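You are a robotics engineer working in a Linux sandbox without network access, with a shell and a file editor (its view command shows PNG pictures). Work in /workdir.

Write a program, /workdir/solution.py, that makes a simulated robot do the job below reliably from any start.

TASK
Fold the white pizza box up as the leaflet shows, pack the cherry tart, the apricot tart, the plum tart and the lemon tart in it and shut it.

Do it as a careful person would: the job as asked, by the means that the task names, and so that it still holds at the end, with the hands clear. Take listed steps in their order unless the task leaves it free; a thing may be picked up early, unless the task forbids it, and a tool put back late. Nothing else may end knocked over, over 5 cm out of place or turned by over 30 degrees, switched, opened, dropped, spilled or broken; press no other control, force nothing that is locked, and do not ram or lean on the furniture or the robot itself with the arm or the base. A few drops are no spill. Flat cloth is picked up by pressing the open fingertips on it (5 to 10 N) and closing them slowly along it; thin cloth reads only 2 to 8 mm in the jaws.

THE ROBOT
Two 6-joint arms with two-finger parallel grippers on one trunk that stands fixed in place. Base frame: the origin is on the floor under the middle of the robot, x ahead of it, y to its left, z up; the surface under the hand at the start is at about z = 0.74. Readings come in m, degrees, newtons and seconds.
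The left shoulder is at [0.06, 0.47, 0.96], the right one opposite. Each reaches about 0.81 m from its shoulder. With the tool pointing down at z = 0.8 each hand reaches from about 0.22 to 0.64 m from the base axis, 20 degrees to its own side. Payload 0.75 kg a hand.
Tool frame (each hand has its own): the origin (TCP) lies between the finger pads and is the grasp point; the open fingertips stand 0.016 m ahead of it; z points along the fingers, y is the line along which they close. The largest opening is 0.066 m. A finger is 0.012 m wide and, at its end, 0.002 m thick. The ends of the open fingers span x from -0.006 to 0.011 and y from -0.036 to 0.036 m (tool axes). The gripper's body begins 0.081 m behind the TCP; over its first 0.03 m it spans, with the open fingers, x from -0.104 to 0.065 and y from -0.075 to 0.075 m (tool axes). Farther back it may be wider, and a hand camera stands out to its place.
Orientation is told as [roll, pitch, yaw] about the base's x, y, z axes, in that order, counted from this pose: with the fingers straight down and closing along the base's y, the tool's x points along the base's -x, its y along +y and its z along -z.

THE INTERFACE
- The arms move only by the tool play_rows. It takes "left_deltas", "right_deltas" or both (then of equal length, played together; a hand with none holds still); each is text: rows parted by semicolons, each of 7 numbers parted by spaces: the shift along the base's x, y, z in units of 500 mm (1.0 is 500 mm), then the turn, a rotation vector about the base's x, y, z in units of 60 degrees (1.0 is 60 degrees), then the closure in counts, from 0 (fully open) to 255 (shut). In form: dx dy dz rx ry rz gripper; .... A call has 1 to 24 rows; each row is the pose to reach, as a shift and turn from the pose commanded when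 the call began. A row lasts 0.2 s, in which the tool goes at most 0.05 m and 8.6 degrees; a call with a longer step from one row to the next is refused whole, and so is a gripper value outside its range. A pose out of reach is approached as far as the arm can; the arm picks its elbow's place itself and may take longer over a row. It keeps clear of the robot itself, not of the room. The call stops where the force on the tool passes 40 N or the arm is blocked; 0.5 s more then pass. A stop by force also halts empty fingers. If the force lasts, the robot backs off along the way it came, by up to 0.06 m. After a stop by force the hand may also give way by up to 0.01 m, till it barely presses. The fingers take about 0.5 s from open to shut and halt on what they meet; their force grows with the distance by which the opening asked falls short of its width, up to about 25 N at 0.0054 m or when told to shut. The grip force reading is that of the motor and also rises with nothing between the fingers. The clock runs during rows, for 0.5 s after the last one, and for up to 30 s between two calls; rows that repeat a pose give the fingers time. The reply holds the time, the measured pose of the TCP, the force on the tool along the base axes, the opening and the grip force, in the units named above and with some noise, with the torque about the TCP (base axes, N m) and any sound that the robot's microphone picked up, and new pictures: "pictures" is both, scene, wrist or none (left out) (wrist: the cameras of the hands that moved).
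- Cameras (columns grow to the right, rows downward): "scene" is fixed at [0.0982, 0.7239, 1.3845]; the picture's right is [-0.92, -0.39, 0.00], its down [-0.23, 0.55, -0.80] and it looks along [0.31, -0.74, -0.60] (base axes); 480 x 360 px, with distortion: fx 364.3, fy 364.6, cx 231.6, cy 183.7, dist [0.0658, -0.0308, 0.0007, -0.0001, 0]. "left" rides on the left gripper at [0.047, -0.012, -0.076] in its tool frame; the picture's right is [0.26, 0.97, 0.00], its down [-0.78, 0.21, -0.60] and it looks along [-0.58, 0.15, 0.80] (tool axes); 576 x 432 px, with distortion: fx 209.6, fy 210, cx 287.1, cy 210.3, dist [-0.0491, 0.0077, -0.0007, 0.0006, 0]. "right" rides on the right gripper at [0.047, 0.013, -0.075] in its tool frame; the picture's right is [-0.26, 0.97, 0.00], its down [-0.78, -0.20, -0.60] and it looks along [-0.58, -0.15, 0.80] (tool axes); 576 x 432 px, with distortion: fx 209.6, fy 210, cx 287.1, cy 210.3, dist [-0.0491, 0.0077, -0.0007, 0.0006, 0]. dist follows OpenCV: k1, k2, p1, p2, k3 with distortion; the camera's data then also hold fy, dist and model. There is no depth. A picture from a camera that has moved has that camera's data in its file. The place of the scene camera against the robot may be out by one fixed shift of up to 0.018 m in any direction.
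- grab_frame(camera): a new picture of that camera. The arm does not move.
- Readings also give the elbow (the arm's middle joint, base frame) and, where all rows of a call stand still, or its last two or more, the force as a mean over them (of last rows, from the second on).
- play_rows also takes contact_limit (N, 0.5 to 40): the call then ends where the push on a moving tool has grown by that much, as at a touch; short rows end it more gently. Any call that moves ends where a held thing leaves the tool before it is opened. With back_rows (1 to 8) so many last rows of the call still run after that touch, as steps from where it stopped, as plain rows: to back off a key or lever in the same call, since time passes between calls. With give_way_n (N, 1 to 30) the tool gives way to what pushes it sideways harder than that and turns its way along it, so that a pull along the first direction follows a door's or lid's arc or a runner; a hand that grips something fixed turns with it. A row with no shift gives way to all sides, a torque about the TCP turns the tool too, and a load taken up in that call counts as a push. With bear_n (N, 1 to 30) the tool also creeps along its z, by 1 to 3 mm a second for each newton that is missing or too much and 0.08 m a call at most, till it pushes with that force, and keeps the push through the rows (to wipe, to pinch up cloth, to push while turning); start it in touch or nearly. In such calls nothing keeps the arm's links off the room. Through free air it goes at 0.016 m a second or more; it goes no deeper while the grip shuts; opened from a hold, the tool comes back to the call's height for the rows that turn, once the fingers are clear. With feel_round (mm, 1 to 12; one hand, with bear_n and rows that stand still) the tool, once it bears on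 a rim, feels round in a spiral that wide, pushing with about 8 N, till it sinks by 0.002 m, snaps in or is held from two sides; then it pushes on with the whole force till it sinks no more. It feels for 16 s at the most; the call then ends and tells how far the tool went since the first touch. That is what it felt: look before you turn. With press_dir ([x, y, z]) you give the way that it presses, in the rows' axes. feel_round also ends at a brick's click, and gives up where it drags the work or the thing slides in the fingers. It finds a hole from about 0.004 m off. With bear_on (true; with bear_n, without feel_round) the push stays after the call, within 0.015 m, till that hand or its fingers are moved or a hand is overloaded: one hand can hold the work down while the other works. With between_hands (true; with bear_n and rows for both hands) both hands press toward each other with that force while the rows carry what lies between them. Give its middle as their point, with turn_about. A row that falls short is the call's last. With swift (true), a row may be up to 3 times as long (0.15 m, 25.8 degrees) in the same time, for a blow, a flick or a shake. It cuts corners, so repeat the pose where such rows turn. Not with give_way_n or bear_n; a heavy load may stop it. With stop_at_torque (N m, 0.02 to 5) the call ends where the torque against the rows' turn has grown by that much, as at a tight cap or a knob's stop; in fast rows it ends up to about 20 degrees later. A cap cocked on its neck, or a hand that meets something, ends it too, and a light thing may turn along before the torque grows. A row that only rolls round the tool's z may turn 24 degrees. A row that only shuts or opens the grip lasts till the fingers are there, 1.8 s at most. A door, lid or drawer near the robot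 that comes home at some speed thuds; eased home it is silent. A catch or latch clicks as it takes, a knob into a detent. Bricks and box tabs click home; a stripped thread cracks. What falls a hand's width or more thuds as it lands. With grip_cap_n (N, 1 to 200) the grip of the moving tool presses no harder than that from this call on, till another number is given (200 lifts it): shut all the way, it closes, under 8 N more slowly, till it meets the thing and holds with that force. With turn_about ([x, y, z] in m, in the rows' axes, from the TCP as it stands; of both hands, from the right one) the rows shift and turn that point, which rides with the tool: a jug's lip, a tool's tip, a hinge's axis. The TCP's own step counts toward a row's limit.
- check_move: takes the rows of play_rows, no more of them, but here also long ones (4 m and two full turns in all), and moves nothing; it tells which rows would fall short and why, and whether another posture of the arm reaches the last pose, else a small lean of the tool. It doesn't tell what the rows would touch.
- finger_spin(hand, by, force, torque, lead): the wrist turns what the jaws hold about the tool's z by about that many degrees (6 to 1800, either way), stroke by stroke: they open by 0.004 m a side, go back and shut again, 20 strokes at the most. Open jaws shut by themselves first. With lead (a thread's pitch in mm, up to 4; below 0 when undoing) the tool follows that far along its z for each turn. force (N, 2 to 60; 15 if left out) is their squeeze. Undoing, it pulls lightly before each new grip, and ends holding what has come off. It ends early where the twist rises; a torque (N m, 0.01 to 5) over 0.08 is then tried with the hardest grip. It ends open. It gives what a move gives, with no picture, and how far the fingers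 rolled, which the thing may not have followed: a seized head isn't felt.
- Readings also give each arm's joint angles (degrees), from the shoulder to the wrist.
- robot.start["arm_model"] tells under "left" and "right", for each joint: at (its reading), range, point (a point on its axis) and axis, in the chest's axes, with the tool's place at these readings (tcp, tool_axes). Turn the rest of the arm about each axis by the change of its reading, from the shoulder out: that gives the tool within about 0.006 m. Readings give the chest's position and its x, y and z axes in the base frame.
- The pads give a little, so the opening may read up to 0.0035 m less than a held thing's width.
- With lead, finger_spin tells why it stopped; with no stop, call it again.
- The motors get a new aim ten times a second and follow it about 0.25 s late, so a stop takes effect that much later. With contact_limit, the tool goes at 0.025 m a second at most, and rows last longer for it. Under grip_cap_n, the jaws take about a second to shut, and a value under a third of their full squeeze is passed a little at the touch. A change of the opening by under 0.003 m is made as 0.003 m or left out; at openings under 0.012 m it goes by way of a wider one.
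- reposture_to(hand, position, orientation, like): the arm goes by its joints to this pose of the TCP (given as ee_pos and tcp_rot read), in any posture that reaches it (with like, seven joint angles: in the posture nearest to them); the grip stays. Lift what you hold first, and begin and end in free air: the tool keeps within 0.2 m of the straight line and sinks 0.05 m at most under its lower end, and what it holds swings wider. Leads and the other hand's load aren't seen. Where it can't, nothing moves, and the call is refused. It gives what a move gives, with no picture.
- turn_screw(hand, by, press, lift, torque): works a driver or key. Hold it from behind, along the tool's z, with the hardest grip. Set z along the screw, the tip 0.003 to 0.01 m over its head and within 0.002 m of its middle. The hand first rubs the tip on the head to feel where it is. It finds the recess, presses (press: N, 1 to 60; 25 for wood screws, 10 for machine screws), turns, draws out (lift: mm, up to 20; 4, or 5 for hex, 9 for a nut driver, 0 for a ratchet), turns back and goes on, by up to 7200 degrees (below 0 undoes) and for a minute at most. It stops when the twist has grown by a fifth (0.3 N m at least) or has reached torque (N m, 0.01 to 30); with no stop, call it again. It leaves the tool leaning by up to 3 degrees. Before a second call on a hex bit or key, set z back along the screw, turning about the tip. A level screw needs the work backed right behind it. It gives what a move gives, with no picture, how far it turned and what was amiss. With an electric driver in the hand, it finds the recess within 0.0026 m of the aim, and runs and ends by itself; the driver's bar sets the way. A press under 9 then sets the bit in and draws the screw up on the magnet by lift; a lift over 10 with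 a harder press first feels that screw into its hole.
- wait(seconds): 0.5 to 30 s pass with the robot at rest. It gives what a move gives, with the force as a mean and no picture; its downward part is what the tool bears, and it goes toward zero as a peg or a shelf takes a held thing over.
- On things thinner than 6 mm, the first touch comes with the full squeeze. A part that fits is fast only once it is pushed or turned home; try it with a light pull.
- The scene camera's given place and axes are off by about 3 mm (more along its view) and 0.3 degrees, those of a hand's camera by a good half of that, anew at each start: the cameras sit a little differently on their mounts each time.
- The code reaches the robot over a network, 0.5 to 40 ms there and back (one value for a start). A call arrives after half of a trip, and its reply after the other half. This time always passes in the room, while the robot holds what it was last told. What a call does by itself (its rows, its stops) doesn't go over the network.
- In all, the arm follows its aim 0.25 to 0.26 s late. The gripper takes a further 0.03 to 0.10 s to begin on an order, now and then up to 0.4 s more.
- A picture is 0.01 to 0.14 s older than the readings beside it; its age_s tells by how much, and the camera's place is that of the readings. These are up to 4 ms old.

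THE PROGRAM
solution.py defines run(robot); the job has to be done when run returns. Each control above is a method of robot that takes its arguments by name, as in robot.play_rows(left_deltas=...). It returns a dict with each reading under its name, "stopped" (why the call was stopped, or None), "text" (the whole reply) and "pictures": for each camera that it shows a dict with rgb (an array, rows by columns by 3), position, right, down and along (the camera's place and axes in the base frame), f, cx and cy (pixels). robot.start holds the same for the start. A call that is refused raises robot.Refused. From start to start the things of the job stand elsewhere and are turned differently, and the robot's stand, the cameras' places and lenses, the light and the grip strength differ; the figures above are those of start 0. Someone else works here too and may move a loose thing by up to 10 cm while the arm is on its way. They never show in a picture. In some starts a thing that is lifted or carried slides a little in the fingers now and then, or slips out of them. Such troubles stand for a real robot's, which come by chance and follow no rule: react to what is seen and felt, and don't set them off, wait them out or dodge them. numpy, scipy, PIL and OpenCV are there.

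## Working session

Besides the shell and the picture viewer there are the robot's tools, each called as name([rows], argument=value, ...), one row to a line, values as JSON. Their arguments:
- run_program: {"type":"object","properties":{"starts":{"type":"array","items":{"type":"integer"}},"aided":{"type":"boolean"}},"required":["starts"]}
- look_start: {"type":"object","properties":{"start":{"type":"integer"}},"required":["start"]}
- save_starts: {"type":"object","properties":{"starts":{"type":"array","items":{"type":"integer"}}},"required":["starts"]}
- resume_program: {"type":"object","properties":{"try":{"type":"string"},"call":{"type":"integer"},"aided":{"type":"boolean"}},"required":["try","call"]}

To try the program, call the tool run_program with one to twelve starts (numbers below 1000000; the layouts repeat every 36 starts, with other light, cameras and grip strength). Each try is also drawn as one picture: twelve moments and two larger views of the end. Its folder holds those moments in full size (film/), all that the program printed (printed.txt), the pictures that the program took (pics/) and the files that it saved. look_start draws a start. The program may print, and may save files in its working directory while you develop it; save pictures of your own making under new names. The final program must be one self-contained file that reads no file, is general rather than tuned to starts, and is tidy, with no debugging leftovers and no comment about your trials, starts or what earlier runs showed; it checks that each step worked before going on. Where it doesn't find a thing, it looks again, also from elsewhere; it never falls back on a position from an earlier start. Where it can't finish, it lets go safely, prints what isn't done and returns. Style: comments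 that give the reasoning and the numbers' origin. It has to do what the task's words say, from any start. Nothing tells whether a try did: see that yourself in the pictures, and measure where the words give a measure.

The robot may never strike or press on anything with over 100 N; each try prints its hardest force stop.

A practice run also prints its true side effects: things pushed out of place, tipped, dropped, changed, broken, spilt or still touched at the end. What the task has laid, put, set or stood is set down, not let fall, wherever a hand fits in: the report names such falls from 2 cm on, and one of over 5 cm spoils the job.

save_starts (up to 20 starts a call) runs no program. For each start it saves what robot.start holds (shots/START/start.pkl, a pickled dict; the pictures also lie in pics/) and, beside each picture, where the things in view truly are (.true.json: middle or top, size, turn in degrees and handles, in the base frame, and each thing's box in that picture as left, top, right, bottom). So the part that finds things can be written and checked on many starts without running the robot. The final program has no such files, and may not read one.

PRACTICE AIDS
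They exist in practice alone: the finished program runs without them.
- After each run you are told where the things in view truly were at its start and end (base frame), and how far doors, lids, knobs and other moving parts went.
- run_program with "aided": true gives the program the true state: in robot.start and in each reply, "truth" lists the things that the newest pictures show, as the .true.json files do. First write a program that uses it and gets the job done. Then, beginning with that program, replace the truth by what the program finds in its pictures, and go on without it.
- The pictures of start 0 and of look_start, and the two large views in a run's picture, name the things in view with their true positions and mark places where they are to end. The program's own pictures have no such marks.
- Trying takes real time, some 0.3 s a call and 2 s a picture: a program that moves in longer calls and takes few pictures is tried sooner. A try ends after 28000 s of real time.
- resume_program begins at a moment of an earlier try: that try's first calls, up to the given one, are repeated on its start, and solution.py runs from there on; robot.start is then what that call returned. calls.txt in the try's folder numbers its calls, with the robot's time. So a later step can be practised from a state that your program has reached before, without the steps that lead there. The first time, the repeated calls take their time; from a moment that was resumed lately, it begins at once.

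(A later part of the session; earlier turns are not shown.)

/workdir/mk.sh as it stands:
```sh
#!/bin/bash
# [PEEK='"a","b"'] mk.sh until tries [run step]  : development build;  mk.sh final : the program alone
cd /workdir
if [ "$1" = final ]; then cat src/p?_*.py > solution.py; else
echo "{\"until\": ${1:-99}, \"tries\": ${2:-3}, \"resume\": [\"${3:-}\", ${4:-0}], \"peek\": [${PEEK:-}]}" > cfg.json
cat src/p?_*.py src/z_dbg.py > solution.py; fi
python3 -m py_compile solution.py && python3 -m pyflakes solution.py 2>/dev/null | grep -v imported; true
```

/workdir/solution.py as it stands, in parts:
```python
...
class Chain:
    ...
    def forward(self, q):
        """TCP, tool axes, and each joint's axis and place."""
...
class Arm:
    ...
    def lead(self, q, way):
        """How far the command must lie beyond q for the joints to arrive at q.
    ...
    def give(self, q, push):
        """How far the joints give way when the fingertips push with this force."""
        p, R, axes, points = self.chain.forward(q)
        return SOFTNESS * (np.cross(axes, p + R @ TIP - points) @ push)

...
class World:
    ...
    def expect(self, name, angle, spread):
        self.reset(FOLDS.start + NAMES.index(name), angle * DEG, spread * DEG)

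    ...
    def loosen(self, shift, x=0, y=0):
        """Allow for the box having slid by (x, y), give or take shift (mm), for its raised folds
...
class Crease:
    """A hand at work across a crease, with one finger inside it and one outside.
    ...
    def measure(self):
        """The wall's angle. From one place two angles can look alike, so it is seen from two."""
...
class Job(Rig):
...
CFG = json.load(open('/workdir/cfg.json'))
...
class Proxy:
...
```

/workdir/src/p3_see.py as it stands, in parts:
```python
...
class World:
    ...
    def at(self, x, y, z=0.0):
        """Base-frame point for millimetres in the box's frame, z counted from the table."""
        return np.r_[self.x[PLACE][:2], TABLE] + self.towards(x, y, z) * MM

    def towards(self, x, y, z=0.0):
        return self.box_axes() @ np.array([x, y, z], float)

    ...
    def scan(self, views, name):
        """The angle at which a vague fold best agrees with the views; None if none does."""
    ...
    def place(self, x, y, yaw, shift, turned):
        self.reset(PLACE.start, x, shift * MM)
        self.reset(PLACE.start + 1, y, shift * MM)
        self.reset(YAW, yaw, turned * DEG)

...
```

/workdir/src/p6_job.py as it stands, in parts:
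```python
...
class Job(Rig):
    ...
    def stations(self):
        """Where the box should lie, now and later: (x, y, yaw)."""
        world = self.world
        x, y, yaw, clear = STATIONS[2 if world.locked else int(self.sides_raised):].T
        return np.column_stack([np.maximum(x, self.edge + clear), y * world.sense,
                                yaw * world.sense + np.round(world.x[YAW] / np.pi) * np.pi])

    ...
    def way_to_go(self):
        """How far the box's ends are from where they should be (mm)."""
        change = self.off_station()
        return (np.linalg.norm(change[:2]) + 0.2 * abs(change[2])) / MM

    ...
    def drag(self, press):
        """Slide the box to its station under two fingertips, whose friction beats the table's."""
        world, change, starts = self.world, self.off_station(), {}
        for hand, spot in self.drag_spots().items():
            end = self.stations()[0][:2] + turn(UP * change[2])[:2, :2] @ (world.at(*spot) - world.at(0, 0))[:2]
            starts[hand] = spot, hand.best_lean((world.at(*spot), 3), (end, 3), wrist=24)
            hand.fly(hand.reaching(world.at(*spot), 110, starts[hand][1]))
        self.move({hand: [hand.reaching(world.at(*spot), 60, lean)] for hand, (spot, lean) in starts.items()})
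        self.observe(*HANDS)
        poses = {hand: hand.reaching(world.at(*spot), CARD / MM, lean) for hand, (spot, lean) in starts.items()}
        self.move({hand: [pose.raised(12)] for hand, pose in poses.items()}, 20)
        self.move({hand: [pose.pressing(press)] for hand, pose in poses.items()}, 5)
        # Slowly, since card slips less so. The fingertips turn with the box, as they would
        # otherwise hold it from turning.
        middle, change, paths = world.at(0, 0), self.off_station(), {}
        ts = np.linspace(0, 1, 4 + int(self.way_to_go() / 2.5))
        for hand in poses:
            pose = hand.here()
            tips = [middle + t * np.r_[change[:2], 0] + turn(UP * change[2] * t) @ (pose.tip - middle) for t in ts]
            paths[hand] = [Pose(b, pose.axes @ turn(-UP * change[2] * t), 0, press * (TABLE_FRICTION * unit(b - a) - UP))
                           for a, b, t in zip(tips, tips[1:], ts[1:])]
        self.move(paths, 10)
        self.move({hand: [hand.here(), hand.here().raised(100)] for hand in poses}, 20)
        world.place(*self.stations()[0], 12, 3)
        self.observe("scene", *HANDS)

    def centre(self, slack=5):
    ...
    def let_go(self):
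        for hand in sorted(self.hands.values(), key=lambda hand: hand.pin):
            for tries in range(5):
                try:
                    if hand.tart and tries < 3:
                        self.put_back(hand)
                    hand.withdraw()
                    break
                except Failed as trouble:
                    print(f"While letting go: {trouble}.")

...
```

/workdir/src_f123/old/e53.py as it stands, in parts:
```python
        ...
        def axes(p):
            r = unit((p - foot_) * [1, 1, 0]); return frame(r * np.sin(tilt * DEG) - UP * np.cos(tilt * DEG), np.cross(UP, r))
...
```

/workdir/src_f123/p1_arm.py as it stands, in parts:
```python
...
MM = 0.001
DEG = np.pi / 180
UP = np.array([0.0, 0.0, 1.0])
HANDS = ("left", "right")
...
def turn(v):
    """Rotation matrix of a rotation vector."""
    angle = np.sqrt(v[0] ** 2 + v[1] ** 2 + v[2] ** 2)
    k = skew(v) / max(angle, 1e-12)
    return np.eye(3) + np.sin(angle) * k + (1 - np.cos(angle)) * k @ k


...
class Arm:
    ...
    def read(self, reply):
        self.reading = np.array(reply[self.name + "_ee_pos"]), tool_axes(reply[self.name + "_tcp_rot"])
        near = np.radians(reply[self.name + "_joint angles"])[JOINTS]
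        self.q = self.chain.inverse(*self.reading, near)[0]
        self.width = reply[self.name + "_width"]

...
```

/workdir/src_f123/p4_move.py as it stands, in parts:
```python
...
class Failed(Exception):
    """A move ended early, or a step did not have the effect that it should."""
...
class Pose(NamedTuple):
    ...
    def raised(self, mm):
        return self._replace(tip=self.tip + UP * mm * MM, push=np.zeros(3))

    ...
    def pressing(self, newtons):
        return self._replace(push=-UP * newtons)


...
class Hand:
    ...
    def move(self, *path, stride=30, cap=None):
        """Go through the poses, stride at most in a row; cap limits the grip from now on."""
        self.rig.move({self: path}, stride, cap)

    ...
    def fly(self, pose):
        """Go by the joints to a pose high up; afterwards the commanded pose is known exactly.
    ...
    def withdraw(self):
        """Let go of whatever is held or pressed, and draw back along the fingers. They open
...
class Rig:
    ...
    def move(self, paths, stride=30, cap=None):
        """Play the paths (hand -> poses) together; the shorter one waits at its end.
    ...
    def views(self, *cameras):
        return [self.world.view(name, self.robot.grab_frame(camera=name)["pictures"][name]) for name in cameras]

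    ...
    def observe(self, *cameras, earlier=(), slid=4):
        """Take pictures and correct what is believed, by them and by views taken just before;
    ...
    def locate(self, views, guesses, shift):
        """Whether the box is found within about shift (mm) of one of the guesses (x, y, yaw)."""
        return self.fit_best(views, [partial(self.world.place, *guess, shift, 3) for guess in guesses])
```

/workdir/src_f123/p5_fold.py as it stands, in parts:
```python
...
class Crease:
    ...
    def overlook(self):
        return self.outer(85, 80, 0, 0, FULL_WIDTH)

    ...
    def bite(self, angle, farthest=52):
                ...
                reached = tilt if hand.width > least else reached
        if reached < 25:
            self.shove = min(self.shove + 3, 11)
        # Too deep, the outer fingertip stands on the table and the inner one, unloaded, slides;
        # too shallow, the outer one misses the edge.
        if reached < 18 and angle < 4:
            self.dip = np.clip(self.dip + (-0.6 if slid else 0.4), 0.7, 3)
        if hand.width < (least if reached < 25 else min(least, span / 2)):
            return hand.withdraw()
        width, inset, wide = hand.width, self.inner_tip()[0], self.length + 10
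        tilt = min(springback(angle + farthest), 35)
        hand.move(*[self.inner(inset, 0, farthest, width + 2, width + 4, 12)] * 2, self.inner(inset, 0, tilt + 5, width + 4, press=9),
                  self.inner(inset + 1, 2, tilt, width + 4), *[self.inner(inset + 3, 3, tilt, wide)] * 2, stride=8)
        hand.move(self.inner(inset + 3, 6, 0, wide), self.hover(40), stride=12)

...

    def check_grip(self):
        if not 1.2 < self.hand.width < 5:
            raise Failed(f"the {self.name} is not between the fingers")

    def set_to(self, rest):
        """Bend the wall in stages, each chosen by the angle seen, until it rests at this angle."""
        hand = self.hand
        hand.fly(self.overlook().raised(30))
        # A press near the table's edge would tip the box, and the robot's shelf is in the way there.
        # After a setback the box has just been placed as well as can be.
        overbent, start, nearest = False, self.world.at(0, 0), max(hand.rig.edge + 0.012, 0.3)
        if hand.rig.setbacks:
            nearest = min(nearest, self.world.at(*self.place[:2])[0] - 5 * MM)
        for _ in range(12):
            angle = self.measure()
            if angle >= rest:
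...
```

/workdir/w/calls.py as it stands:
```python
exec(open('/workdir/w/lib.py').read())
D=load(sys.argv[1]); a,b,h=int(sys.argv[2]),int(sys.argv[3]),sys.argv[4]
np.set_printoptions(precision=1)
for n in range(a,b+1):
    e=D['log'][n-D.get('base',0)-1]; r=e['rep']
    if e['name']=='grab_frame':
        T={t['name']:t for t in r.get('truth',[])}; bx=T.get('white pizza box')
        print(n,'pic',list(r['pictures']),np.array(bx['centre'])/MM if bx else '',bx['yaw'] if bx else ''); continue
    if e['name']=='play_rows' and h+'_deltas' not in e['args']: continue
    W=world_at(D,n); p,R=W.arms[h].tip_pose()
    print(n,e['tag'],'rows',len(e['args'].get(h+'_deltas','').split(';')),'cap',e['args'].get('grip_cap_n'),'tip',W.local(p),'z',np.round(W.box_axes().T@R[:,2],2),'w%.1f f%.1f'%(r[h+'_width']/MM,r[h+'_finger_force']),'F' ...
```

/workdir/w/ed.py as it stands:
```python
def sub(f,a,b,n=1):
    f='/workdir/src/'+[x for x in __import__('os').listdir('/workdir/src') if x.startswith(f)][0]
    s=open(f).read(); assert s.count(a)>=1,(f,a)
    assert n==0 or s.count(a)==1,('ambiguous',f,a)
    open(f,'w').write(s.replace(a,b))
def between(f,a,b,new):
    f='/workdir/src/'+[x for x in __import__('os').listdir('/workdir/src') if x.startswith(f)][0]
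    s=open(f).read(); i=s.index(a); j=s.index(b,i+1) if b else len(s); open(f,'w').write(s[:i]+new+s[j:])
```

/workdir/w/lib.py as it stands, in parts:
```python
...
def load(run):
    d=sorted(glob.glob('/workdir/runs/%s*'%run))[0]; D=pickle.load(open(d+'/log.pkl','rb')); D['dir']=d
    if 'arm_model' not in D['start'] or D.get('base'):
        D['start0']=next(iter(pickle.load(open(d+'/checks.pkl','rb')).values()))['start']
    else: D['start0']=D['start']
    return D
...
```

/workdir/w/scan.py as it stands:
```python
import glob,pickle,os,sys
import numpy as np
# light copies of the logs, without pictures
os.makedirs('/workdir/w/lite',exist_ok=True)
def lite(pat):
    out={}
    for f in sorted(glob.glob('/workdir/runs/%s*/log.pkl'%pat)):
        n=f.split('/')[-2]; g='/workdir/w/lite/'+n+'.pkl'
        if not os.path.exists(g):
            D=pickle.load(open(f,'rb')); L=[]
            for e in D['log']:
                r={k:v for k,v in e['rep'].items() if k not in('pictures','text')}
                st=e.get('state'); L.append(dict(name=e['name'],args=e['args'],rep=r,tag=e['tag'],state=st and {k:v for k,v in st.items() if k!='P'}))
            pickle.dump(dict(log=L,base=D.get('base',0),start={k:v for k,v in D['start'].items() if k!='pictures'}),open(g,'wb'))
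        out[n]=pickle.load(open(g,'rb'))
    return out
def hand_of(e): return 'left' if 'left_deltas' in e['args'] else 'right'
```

```bash
cd /workdir && python3 - <<'E'
exec(open('w/ed.py').read())
sub('p5','''            return hand.withdraw()
        width, inset, wide''','''            return self.release()
        width, inset, wide''')
sub('p5','''                hand.withdraw()
                hand.fly(self.overlook().raised(30))
''','''                self.release()
                hand.fly(self.overlook().raised(30))
''')
sub('p5','''    def check_grip(self):
        if not 1.2 < self.hand.width < 5:
            raise Failed(f"the {self.name} is not between the fingers")
''','''    def check_grip(self):
        if not 1.2 < self.hand.width < 5:
            raise Failed(f"the {self.name} is not between the fingers")

    def release(self):
        """Let go in the middle of a bend. A wall that stands between the jaws is first brought
        back upright: let spring from far over, it can clamp the fingertip in its crease."""
        hand, crease, out = self.hand, self.world.at(*self.place), self.world.towards(*self.out)
        here = hand.here()
        tilt = np.arcsin(here.axes[:, 2] @ out)
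        if 1.2 < hand.width < 16 and tilt > 10 * DEG and np.linalg.norm(here.tip - crease) < 40 * MM:
            backs = [turn(np.cross(UP, out) * tilt * t) for t in np.linspace(0, 1, 5)]
            hand.move(*[Pose(crease + R @ (here.tip - crease), R @ here.axes, here.opening).pressing(5) for R in backs], stride=10)
        hand.withdraw()
''')
sub('p6','''        world.place(*self.stations()[0], 12, 3)
        self.observe("scene", *HANDS)
''','''        # the fingertips slip, so the box may have stayed behind anywhere on the way
        guesses = [self.stations()[0] - t * change for t in np.linspace(0, 1, 2 + int(self.way_to_go() / 20))]
        if not self.locate(self.views("scene", *HANDS), guesses, 12):
            raise Failed("the box is not where it was")
''')
E
sed -n 8,29p src/p4_move.py; grep -n "Crease(" src/*.py | cut -c1-170; sed -n '/def raise_side/,/def fold_front/p' src/p6_job.py; grep -n "STEP" runs/129_start49/out.txt
```

```text
    """A move ended early, or a step did not have the effect that it should."""


class Refusal(Failed):
    """The robot would not begin a move."""


class Pose(NamedTuple):
    tip: np.ndarray                     # middle of the fingertips
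    axes: np.ndarray
    opening: float = 0.0                # mm
    push: np.ndarray = np.zeros(3)      # force of the fingertips on the work

    def shifted(self, shift):
        return self._replace(tip=self.tip + shift)

    def raised(self, mm):
        return self._replace(tip=self.tip + UP * mm * MM, push=np.zeros(3))

    def backed(self, mm):
        return self._replace(tip=self.tip - self.axes[:, 2] * mm * MM, push=np.zeros(3))

src/p6_job.py:312:        Crease(self.front_hand, named("side", s), -78 if s > 0 else -70).set_to(74)
src/p6_job.py:331:                Crease(hem.hand, "inner").set_to(10)
src/p6_job.py:352:        Crease(self.lid_hand, named("wing", s), 260).set_to(86.5)
src/p6_job.py:356:        Crease(self.lid_hand, "flap").set_to(48)
    def raise_side(self, s):
        """A side is taken near its front end, which the arm reaches more easily."""
        Crease(self.front_hand, named("side", s), -78 if s > 0 else -70).set_to(74)
        self.sides_raised = s < 0

    def fold_ears(self, end, farthest=135, rest=60):
        holder, hand = (self.lid_hand, self.front_hand)[::1 if end == "front" else -1]
        e = -1 if end == "front" else 1
        hand.fly(hand.pose(0, e * 150, 120, -28 * e))
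        holder.hold(0, *((30, -30, 20) if end == "front" else (-22, 25, 14)))
        hand.arrive(hand.pose(-30, e * 120, 90, -28 * e))
        self.observe(*HANDS)
        for s in SIDES:
            swing_ear(hand, end, s, 45, farthest, rest)
        hand.rise(100)

    def fold_front(self):
1:== STEP 0 finding the blank and learning how the arms stand call 0 t0 real 0 level 0.0 0.0 
20:== STEP 1 placing the blank call 13 t20 real 60 level 0.0 0.0 edge 0.245
27:== STEP 2 raising the sides call 99 t146 real 158 level 0.0 0.0 
37:== STEP 3 raising the sides call 175 t284 real 245 level 0.0 0.4 
```

```bash
cd /workdir && python3 - <<'E'
exec(open('w/ed.py').read())
sub('p6','''        # the fingertips slip, so the box may have stayed behind anywhere on the way
''','''        # the fingertips slip, so the box may have stayed behind anywhere on the way
        world.loosen(0)
''')
E
cat > w/x7.py <<'E'

def run(robot):
    global PROXY
    sys.stdout = open('out.txt', 'w', buffering=1)
    P = PROXY = Proxy(robot); d = '/workdir/runs/129_start49'
    c = pickle.load(open(d + '/checks.pkl', 'rb'))[3]; st = pickle.load(open('/workdir/w/lite/129_start49.pkl', 'rb'))['log'][220]['state']
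    P.start = c['start']; job = P.job = Job(P); W = job.world; W.x[:], W.P = st['x'], c['P']; W.calibrated = True; P.base = 221
    for h, hand in job.hands.items():
        for k, v in c['arms'][h].items(): setattr(hand.arm, k, v)
        hand.arm.read(robot.start); hand.level = st['level'][h]
    hand = job.hands['right']; arm = hand.arm; cr = Crease(hand, 'side-', -70)
    arm.goal, arm.opening, arm.push = st['goal']['right'], 0, -W.towards(*cr.out) * 0 - UP * 15
    q = arm.goal + arm.give(arm.goal, arm.push); arm.sent = arm.chain.forward(q + arm.lead(q, np.zeros(6)))[:2]
    W.expect('side-', 52, 14)
    try:
        cr.release() if CFG['tries'] else hand.withdraw()
        print('angle', cr.measure())
    except Exception: print(traceback.format_exc()[-200:])
E
./mk.sh 99 1 && cat w/x7.py >> solution.py
```

```text
(no output)
```

resume_program(try="129_start49", call=221, aided=true)

```text
start 49: the program ran to its end; ended at 380 s after 8 calls; force stops 1, the hardest at 40 N; side effects: none; picture: runs/130_start49/film.png
truly, at the start (base frame, m): white pizza box middle [0.478, -0.02, 0.741], turned 18.0 degrees; cherry tart middle [0.337, 0.39, 0.751], turned 130.0 degrees; white pizza box inside top [0.477, -0.018, 0.743], turned 18.0 degrees; apricot tart middle [0.343, -0.406, 0.751], turned 6.0 degrees; plum tart middle [0.517, 0.395, 0.751], turned -109.0 degrees; lemon tart middle [0.419, -0.315, 0.751], turned -156.0 degrees; white pizza box left side middle [0.367, -0.055, 0.741], turned to 0.0 degrees (shut 90.0, open 0.0); white pizza box left front ear middle [0.405, -0.171, 0.741], turned to -0.0 degrees (shut 90.0, open 0.0); white pizza box left back ear middle [0.331, 0.06, 0.741], turned to 0.0 degrees (shut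 90.0, open 0.0); white pizza box left lid wing middle [0.304, 0.177, 0.741], turned to 0.0 degrees (shut 90.0, open 0.0); white pizza box front wall middle [0.514, -0.135, 0.741], turned to -0.0 degrees (shut 90.0, open 0.0); white pizza box lid middle [0.406, 0.206, 0.741], turned to 0.0 degrees (shut 90.0, open 0.0); white pizza box back wall middle [0.441, 0.096, 0.741], turned to -0.0 degrees (shut 90.0, open 0.0); white pizza box wall top middle [0.522, -0.161, 0.741], turned to -0.0 degrees (shut 90.0, open 0.0); white pizza box inner wall middle [0.531, -0.187, 0.741], turned to 0.0 degrees (shut 90.0, open 0.0); white pizza box lid flap middle [0.373, 0.311, 0.741], turned to 0.0 degrees (shut 90.0, open 0.0)
truly, at the end (base frame, m): white pizza box middle [0.407, -0.103, 0.741], turned -5.0 degrees; cherry tart middle [0.337, 0.39, 0.751], turned 130.0 degrees; white pizza box inside top [0.408, -0.101, 0.743], turned -5.0 degrees; apricot tart middle [0.374, -0.467, 0.751], turned -9.0 degrees; plum tart middle [0.529, 0.426, 0.751], turned -105.0 degrees; lemon tart middle [0.513, -0.376, 0.751], turned -167.0 degrees; white pizza box left front ear middle [0.298, -0.217, 0.764], turned to -0.2 degrees (shut 90.0, open 0.0); white pizza box left side middle [0.309, -0.095, 0.764], turned to 71.9 degrees (shut 90.0, open 0.0); white pizza box front wall middle [0.397, -0.223, 0.742], turned to 0.1 degrees (shut 90.0, open 0.0); white pizza box wall top middle [0.395, -0.251, 0.742], turned to 0.3 degrees (shut 90.0, open 0.0); white pizza box inner wall middle [0.393, -0.278, 0.742], turned to -0.0 degrees (shut 90.0, open 0.0); white pizza box left back ear middle [0.319, 0.025, 0.764], turned to -0.1 degrees (shut 90.0, open 0.0); white pizza box right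 front ear middle [0.494, -0.233, 0.765], turned to -0.9 degrees (shut 90.0, open 0.0); white pizza box right side middle [0.504, -0.111, 0.765], turned to 76.6 degrees (shut 90.0, open 0.0); white pizza box back wall middle [0.418, 0.017, 0.741], turned to 0.0 degrees (shut 90.0, open 0.0); white pizza box right back ear middle [0.515, 0.008, 0.765], turned to -0.9 degrees (shut 90.0, open 0.0)
truly, parts that move: white pizza box left side turns from 90 (shut) to 0 (open) degrees: 0 at the start, 0 to 134 on the way, 71.9 at the end; white pizza box left front ear turns from 90 (shut) to 0 (open) degrees: -0 at the start, -0.2 to 0.3 on the way, -0.2 at the end; white pizza box left back ear turns from 90 (shut) to 0 (open) degrees: 0 at the start, -0.1 to 0.1 on the way, -0.1 at the end; white pizza box left lid wing turns from 90 (shut) to 0 (open) degrees: 0 at the start, 0 to 0.2 on the way, 0.2 at the end; white pizza box front wall turns from 90 (shut) to 0 (open) degrees: -0 at the start, -0 to 0.5 on the way, 0.1 at the end; white pizza box lid turns from 90 (shut) to 0 (open) degrees: 0 at the start, 0 to 0.1 on the way, 0 at the end; white pizza box back wall turns from 90 (shut) to 0 (open) degrees: -0 at the start, -0.2 to 0.8 on the way, 0 at the end; white pizza box wall top turns from 90 (shut) to 0 (open) degrees: -0 at the start, -0 to 0.4 on the way, 0.3 at the end
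```

```bash
cd /workdir && cat $(ls -dt runs/* | head -1)/out.txt | cut -c1-200
```

```text
229   measure/observe rr q0.99 box 405 -107 -4.9 err -1.6 -4.3 0.1 side-=71.3~0(71.9) play 0.26
angle 71.26800221418985
```

```bash
cd /workdir && ./mk.sh 99 0 && cat w/x7.py >> solution.py
```

```text
(no output)
```

resume_program(try="129_start49", call=221, aided=true)

```text
start 49: the program ran to its end; ended at 377 s after 7 calls; force stops 0; side effects: tart box is still touched; picture: runs/131_start49/film.png
truly, at the start (base frame, m): white pizza box middle [0.478, -0.02, 0.741], turned 18.0 degrees; cherry tart middle [0.337, 0.39, 0.751], turned 130.0 degrees; white pizza box inside top [0.477, -0.018, 0.743], turned 18.0 degrees; apricot tart middle [0.343, -0.406, 0.751], turned 6.0 degrees; plum tart middle [0.517, 0.395, 0.751], turned -109.0 degrees; lemon tart middle [0.419, -0.315, 0.751], turned -156.0 degrees; white pizza box left side middle [0.367, -0.055, 0.741], turned to 0.0 degrees (shut 90.0, open 0.0); white pizza box left front ear middle [0.405, -0.171, 0.741], turned to -0.0 degrees (shut 90.0, open 0.0); white pizza box left back ear middle [0.331, 0.06, 0.741], turned to 0.0 degrees (shut 90.0, open 0.0); white pizza box left lid wing middle [0.304, 0.177, 0.741], turned to 0.0 degrees (shut 90.0, open 0.0); white pizza box front wall middle [0.514, -0.135, 0.741], turned to -0.0 degrees (shut 90.0, open 0.0); white pizza box lid middle [0.406, 0.206, 0.741], turned to 0.0 degrees (shut 90.0, open 0.0); white pizza box back wall middle [0.441, 0.096, 0.741], turned to -0.0 degrees (shut 90.0, open 0.0); white pizza box wall top middle [0.522, -0.161, 0.741], turned to -0.0 degrees (shut 90.0, open 0.0); white pizza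 box inner wall middle [0.531, -0.187, 0.741], turned to 0.0 degrees (shut 90.0, open 0.0); white pizza box lid flap middle [0.373, 0.311, 0.741], turned to 0.0 degrees (shut 90.0, open 0.0)
truly, at the end (base frame, m): white pizza box middle [0.368, -0.1, 0.878], turned -6.0 degrees; cherry tart middle [0.337, 0.39, 0.751], turned 130.0 degrees; white pizza box inside top [0.367, -0.098, 0.878], turned -6.0 degrees; apricot tart middle [0.374, -0.467, 0.751], turned -9.0 degrees; plum tart middle [0.529, 0.426, 0.751], turned -105.0 degrees; lemon tart middle [0.513, -0.376, 0.751], turned -167.0 degrees; white pizza box left front ear middle [0.292, -0.215, 0.798], turned to -0.2 degrees (shut 90.0, open 0.0); white pizza box left side middle [0.304, -0.093, 0.798], turned to 69.2 degrees (shut 90.0, open 0.0); white pizza box front wall middle [0.356, -0.22, 0.878], turned to 0.1 degrees (shut 90.0, open 0.0); white pizza box wall top middle [0.353, -0.247, 0.878], turned to 0.3 degrees (shut 90.0, open 0.0); white pizza box inner wall middle [0.351, -0.274, 0.878], turned to -0.0 degrees (shut 90.0, open 0.0); white pizza box left back ear middle [0.316, 0.026, 0.798], turned to -0.1 degrees (shut 90.0, open 0.0); white pizza box right front ear middle [0.378, -0.224, 0.975], turned to -0.9 degrees (shut 90.0, open 0.0); white pizza box right side middle [0.39, -0.102, 0.975], turned to 76.5 degrees (shut 90.0, open 0.0); white pizza box back wall middle [0.381, 0.02, 0.878], turned to -2.4 degrees (shut 90.0, open 0.0); white pizza box lid flap middle [0.416, 0.244, 0.872], turned to 0.1 degrees (shut 90.0, open 0.0)
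truly, parts that move: white pizza box left side turns from 90 (shut) to 0 (open) degrees: 0 at the start, 0 to 134 on the way, 69.2 at the end; white pizza box left front ear turns from 90 (shut) to 0 (open) degrees: -0 at the start, -0.2 to -0 on the way, -0.2 at the end; white pizza box left back ear turns from 90 (shut) to 0 (open) degrees: 0 at the start, -0.1 to 0 on the way, -0.1 at the end; white pizza box left lid wing turns from 90 (shut) to 0 (open) degrees: 0 at the start, 0 to 0.2 on the way, 0.2 at the end; white pizza box front wall turns from 90 (shut) to 0 (open) degrees: -0 at the start, -0 to 0.1 on the way, 0.1 at the end; white pizza box lid turns from 90 (shut) to 0 (open) degrees: 0 at the start, 0 to 0 on the way, 0 at the end; white pizza box back wall turns from 90 (shut) to 0 (open) degrees: -0 at the start, -2.5 to 0.1 on the way, -2.4 at the end; white pizza box wall top turns from 90 (shut) to 0 (open) degrees: -0 at the start, -0 to 0.3 on the way, 0.3 at the end
```

```bash
cd /workdir && cat $(ls -dt runs/* | head -1)/out.txt | cut -c1-160 | tail -3
```

```text
    raise Failed("the box is not where it was")
<run_path>.Failed: the box is not where it was
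```

```bash
cd /workdir; cat mk.sh; cat w/sum.sh; wc -l src/*
```

```text
#!/bin/bash
# [PEEK='"a","b"'] mk.sh until tries [run step]  : development build;  mk.sh final : the program alone
cd /workdir
if [ "$1" = final ]; then cat src/p?_*.py > solution.py; else
echo "{\"until\": ${1:-99}, \"tries\": ${2:-3}, \"resume\": [\"${3:-}\", ${4:-0}], \"peek\": [${PEEK:-}]}" > cfg.json
cat src/p?_*.py src/z_dbg.py > solution.py; fi
python3 -m py_compile solution.py && python3 -m pyflakes solution.py 2>/dev/null | grep -v imported; true
#!/bin/bash
# sum.sh RUN : troubles and ends of all tries of a run
cd /workdir; for d in runs/$1*; do echo "## $d"; grep -E "While|DONE|GAVE|Error|STOPPED|REFUSED" $d/out.txt | grep -v "left the tool\|While.*force on the tool" | sed "s/stopped in row//; s/the force on the tool passed its limit at/F/; s/(the readings.*//; s/'side-'.*//" | cut -c1-140 | uniq -c | head -${2:-12}; done
      0 src/old
    192 src/p1_arm.py
    127 src/p2_box.py
    522 src/p3_see.py
    334 src/p4_move.py
    357 src/p5_fold.py
    635 src/p6_job.py
     91 src/z_dbg.py
   2258 totalwc: src/old: Is a directory
```

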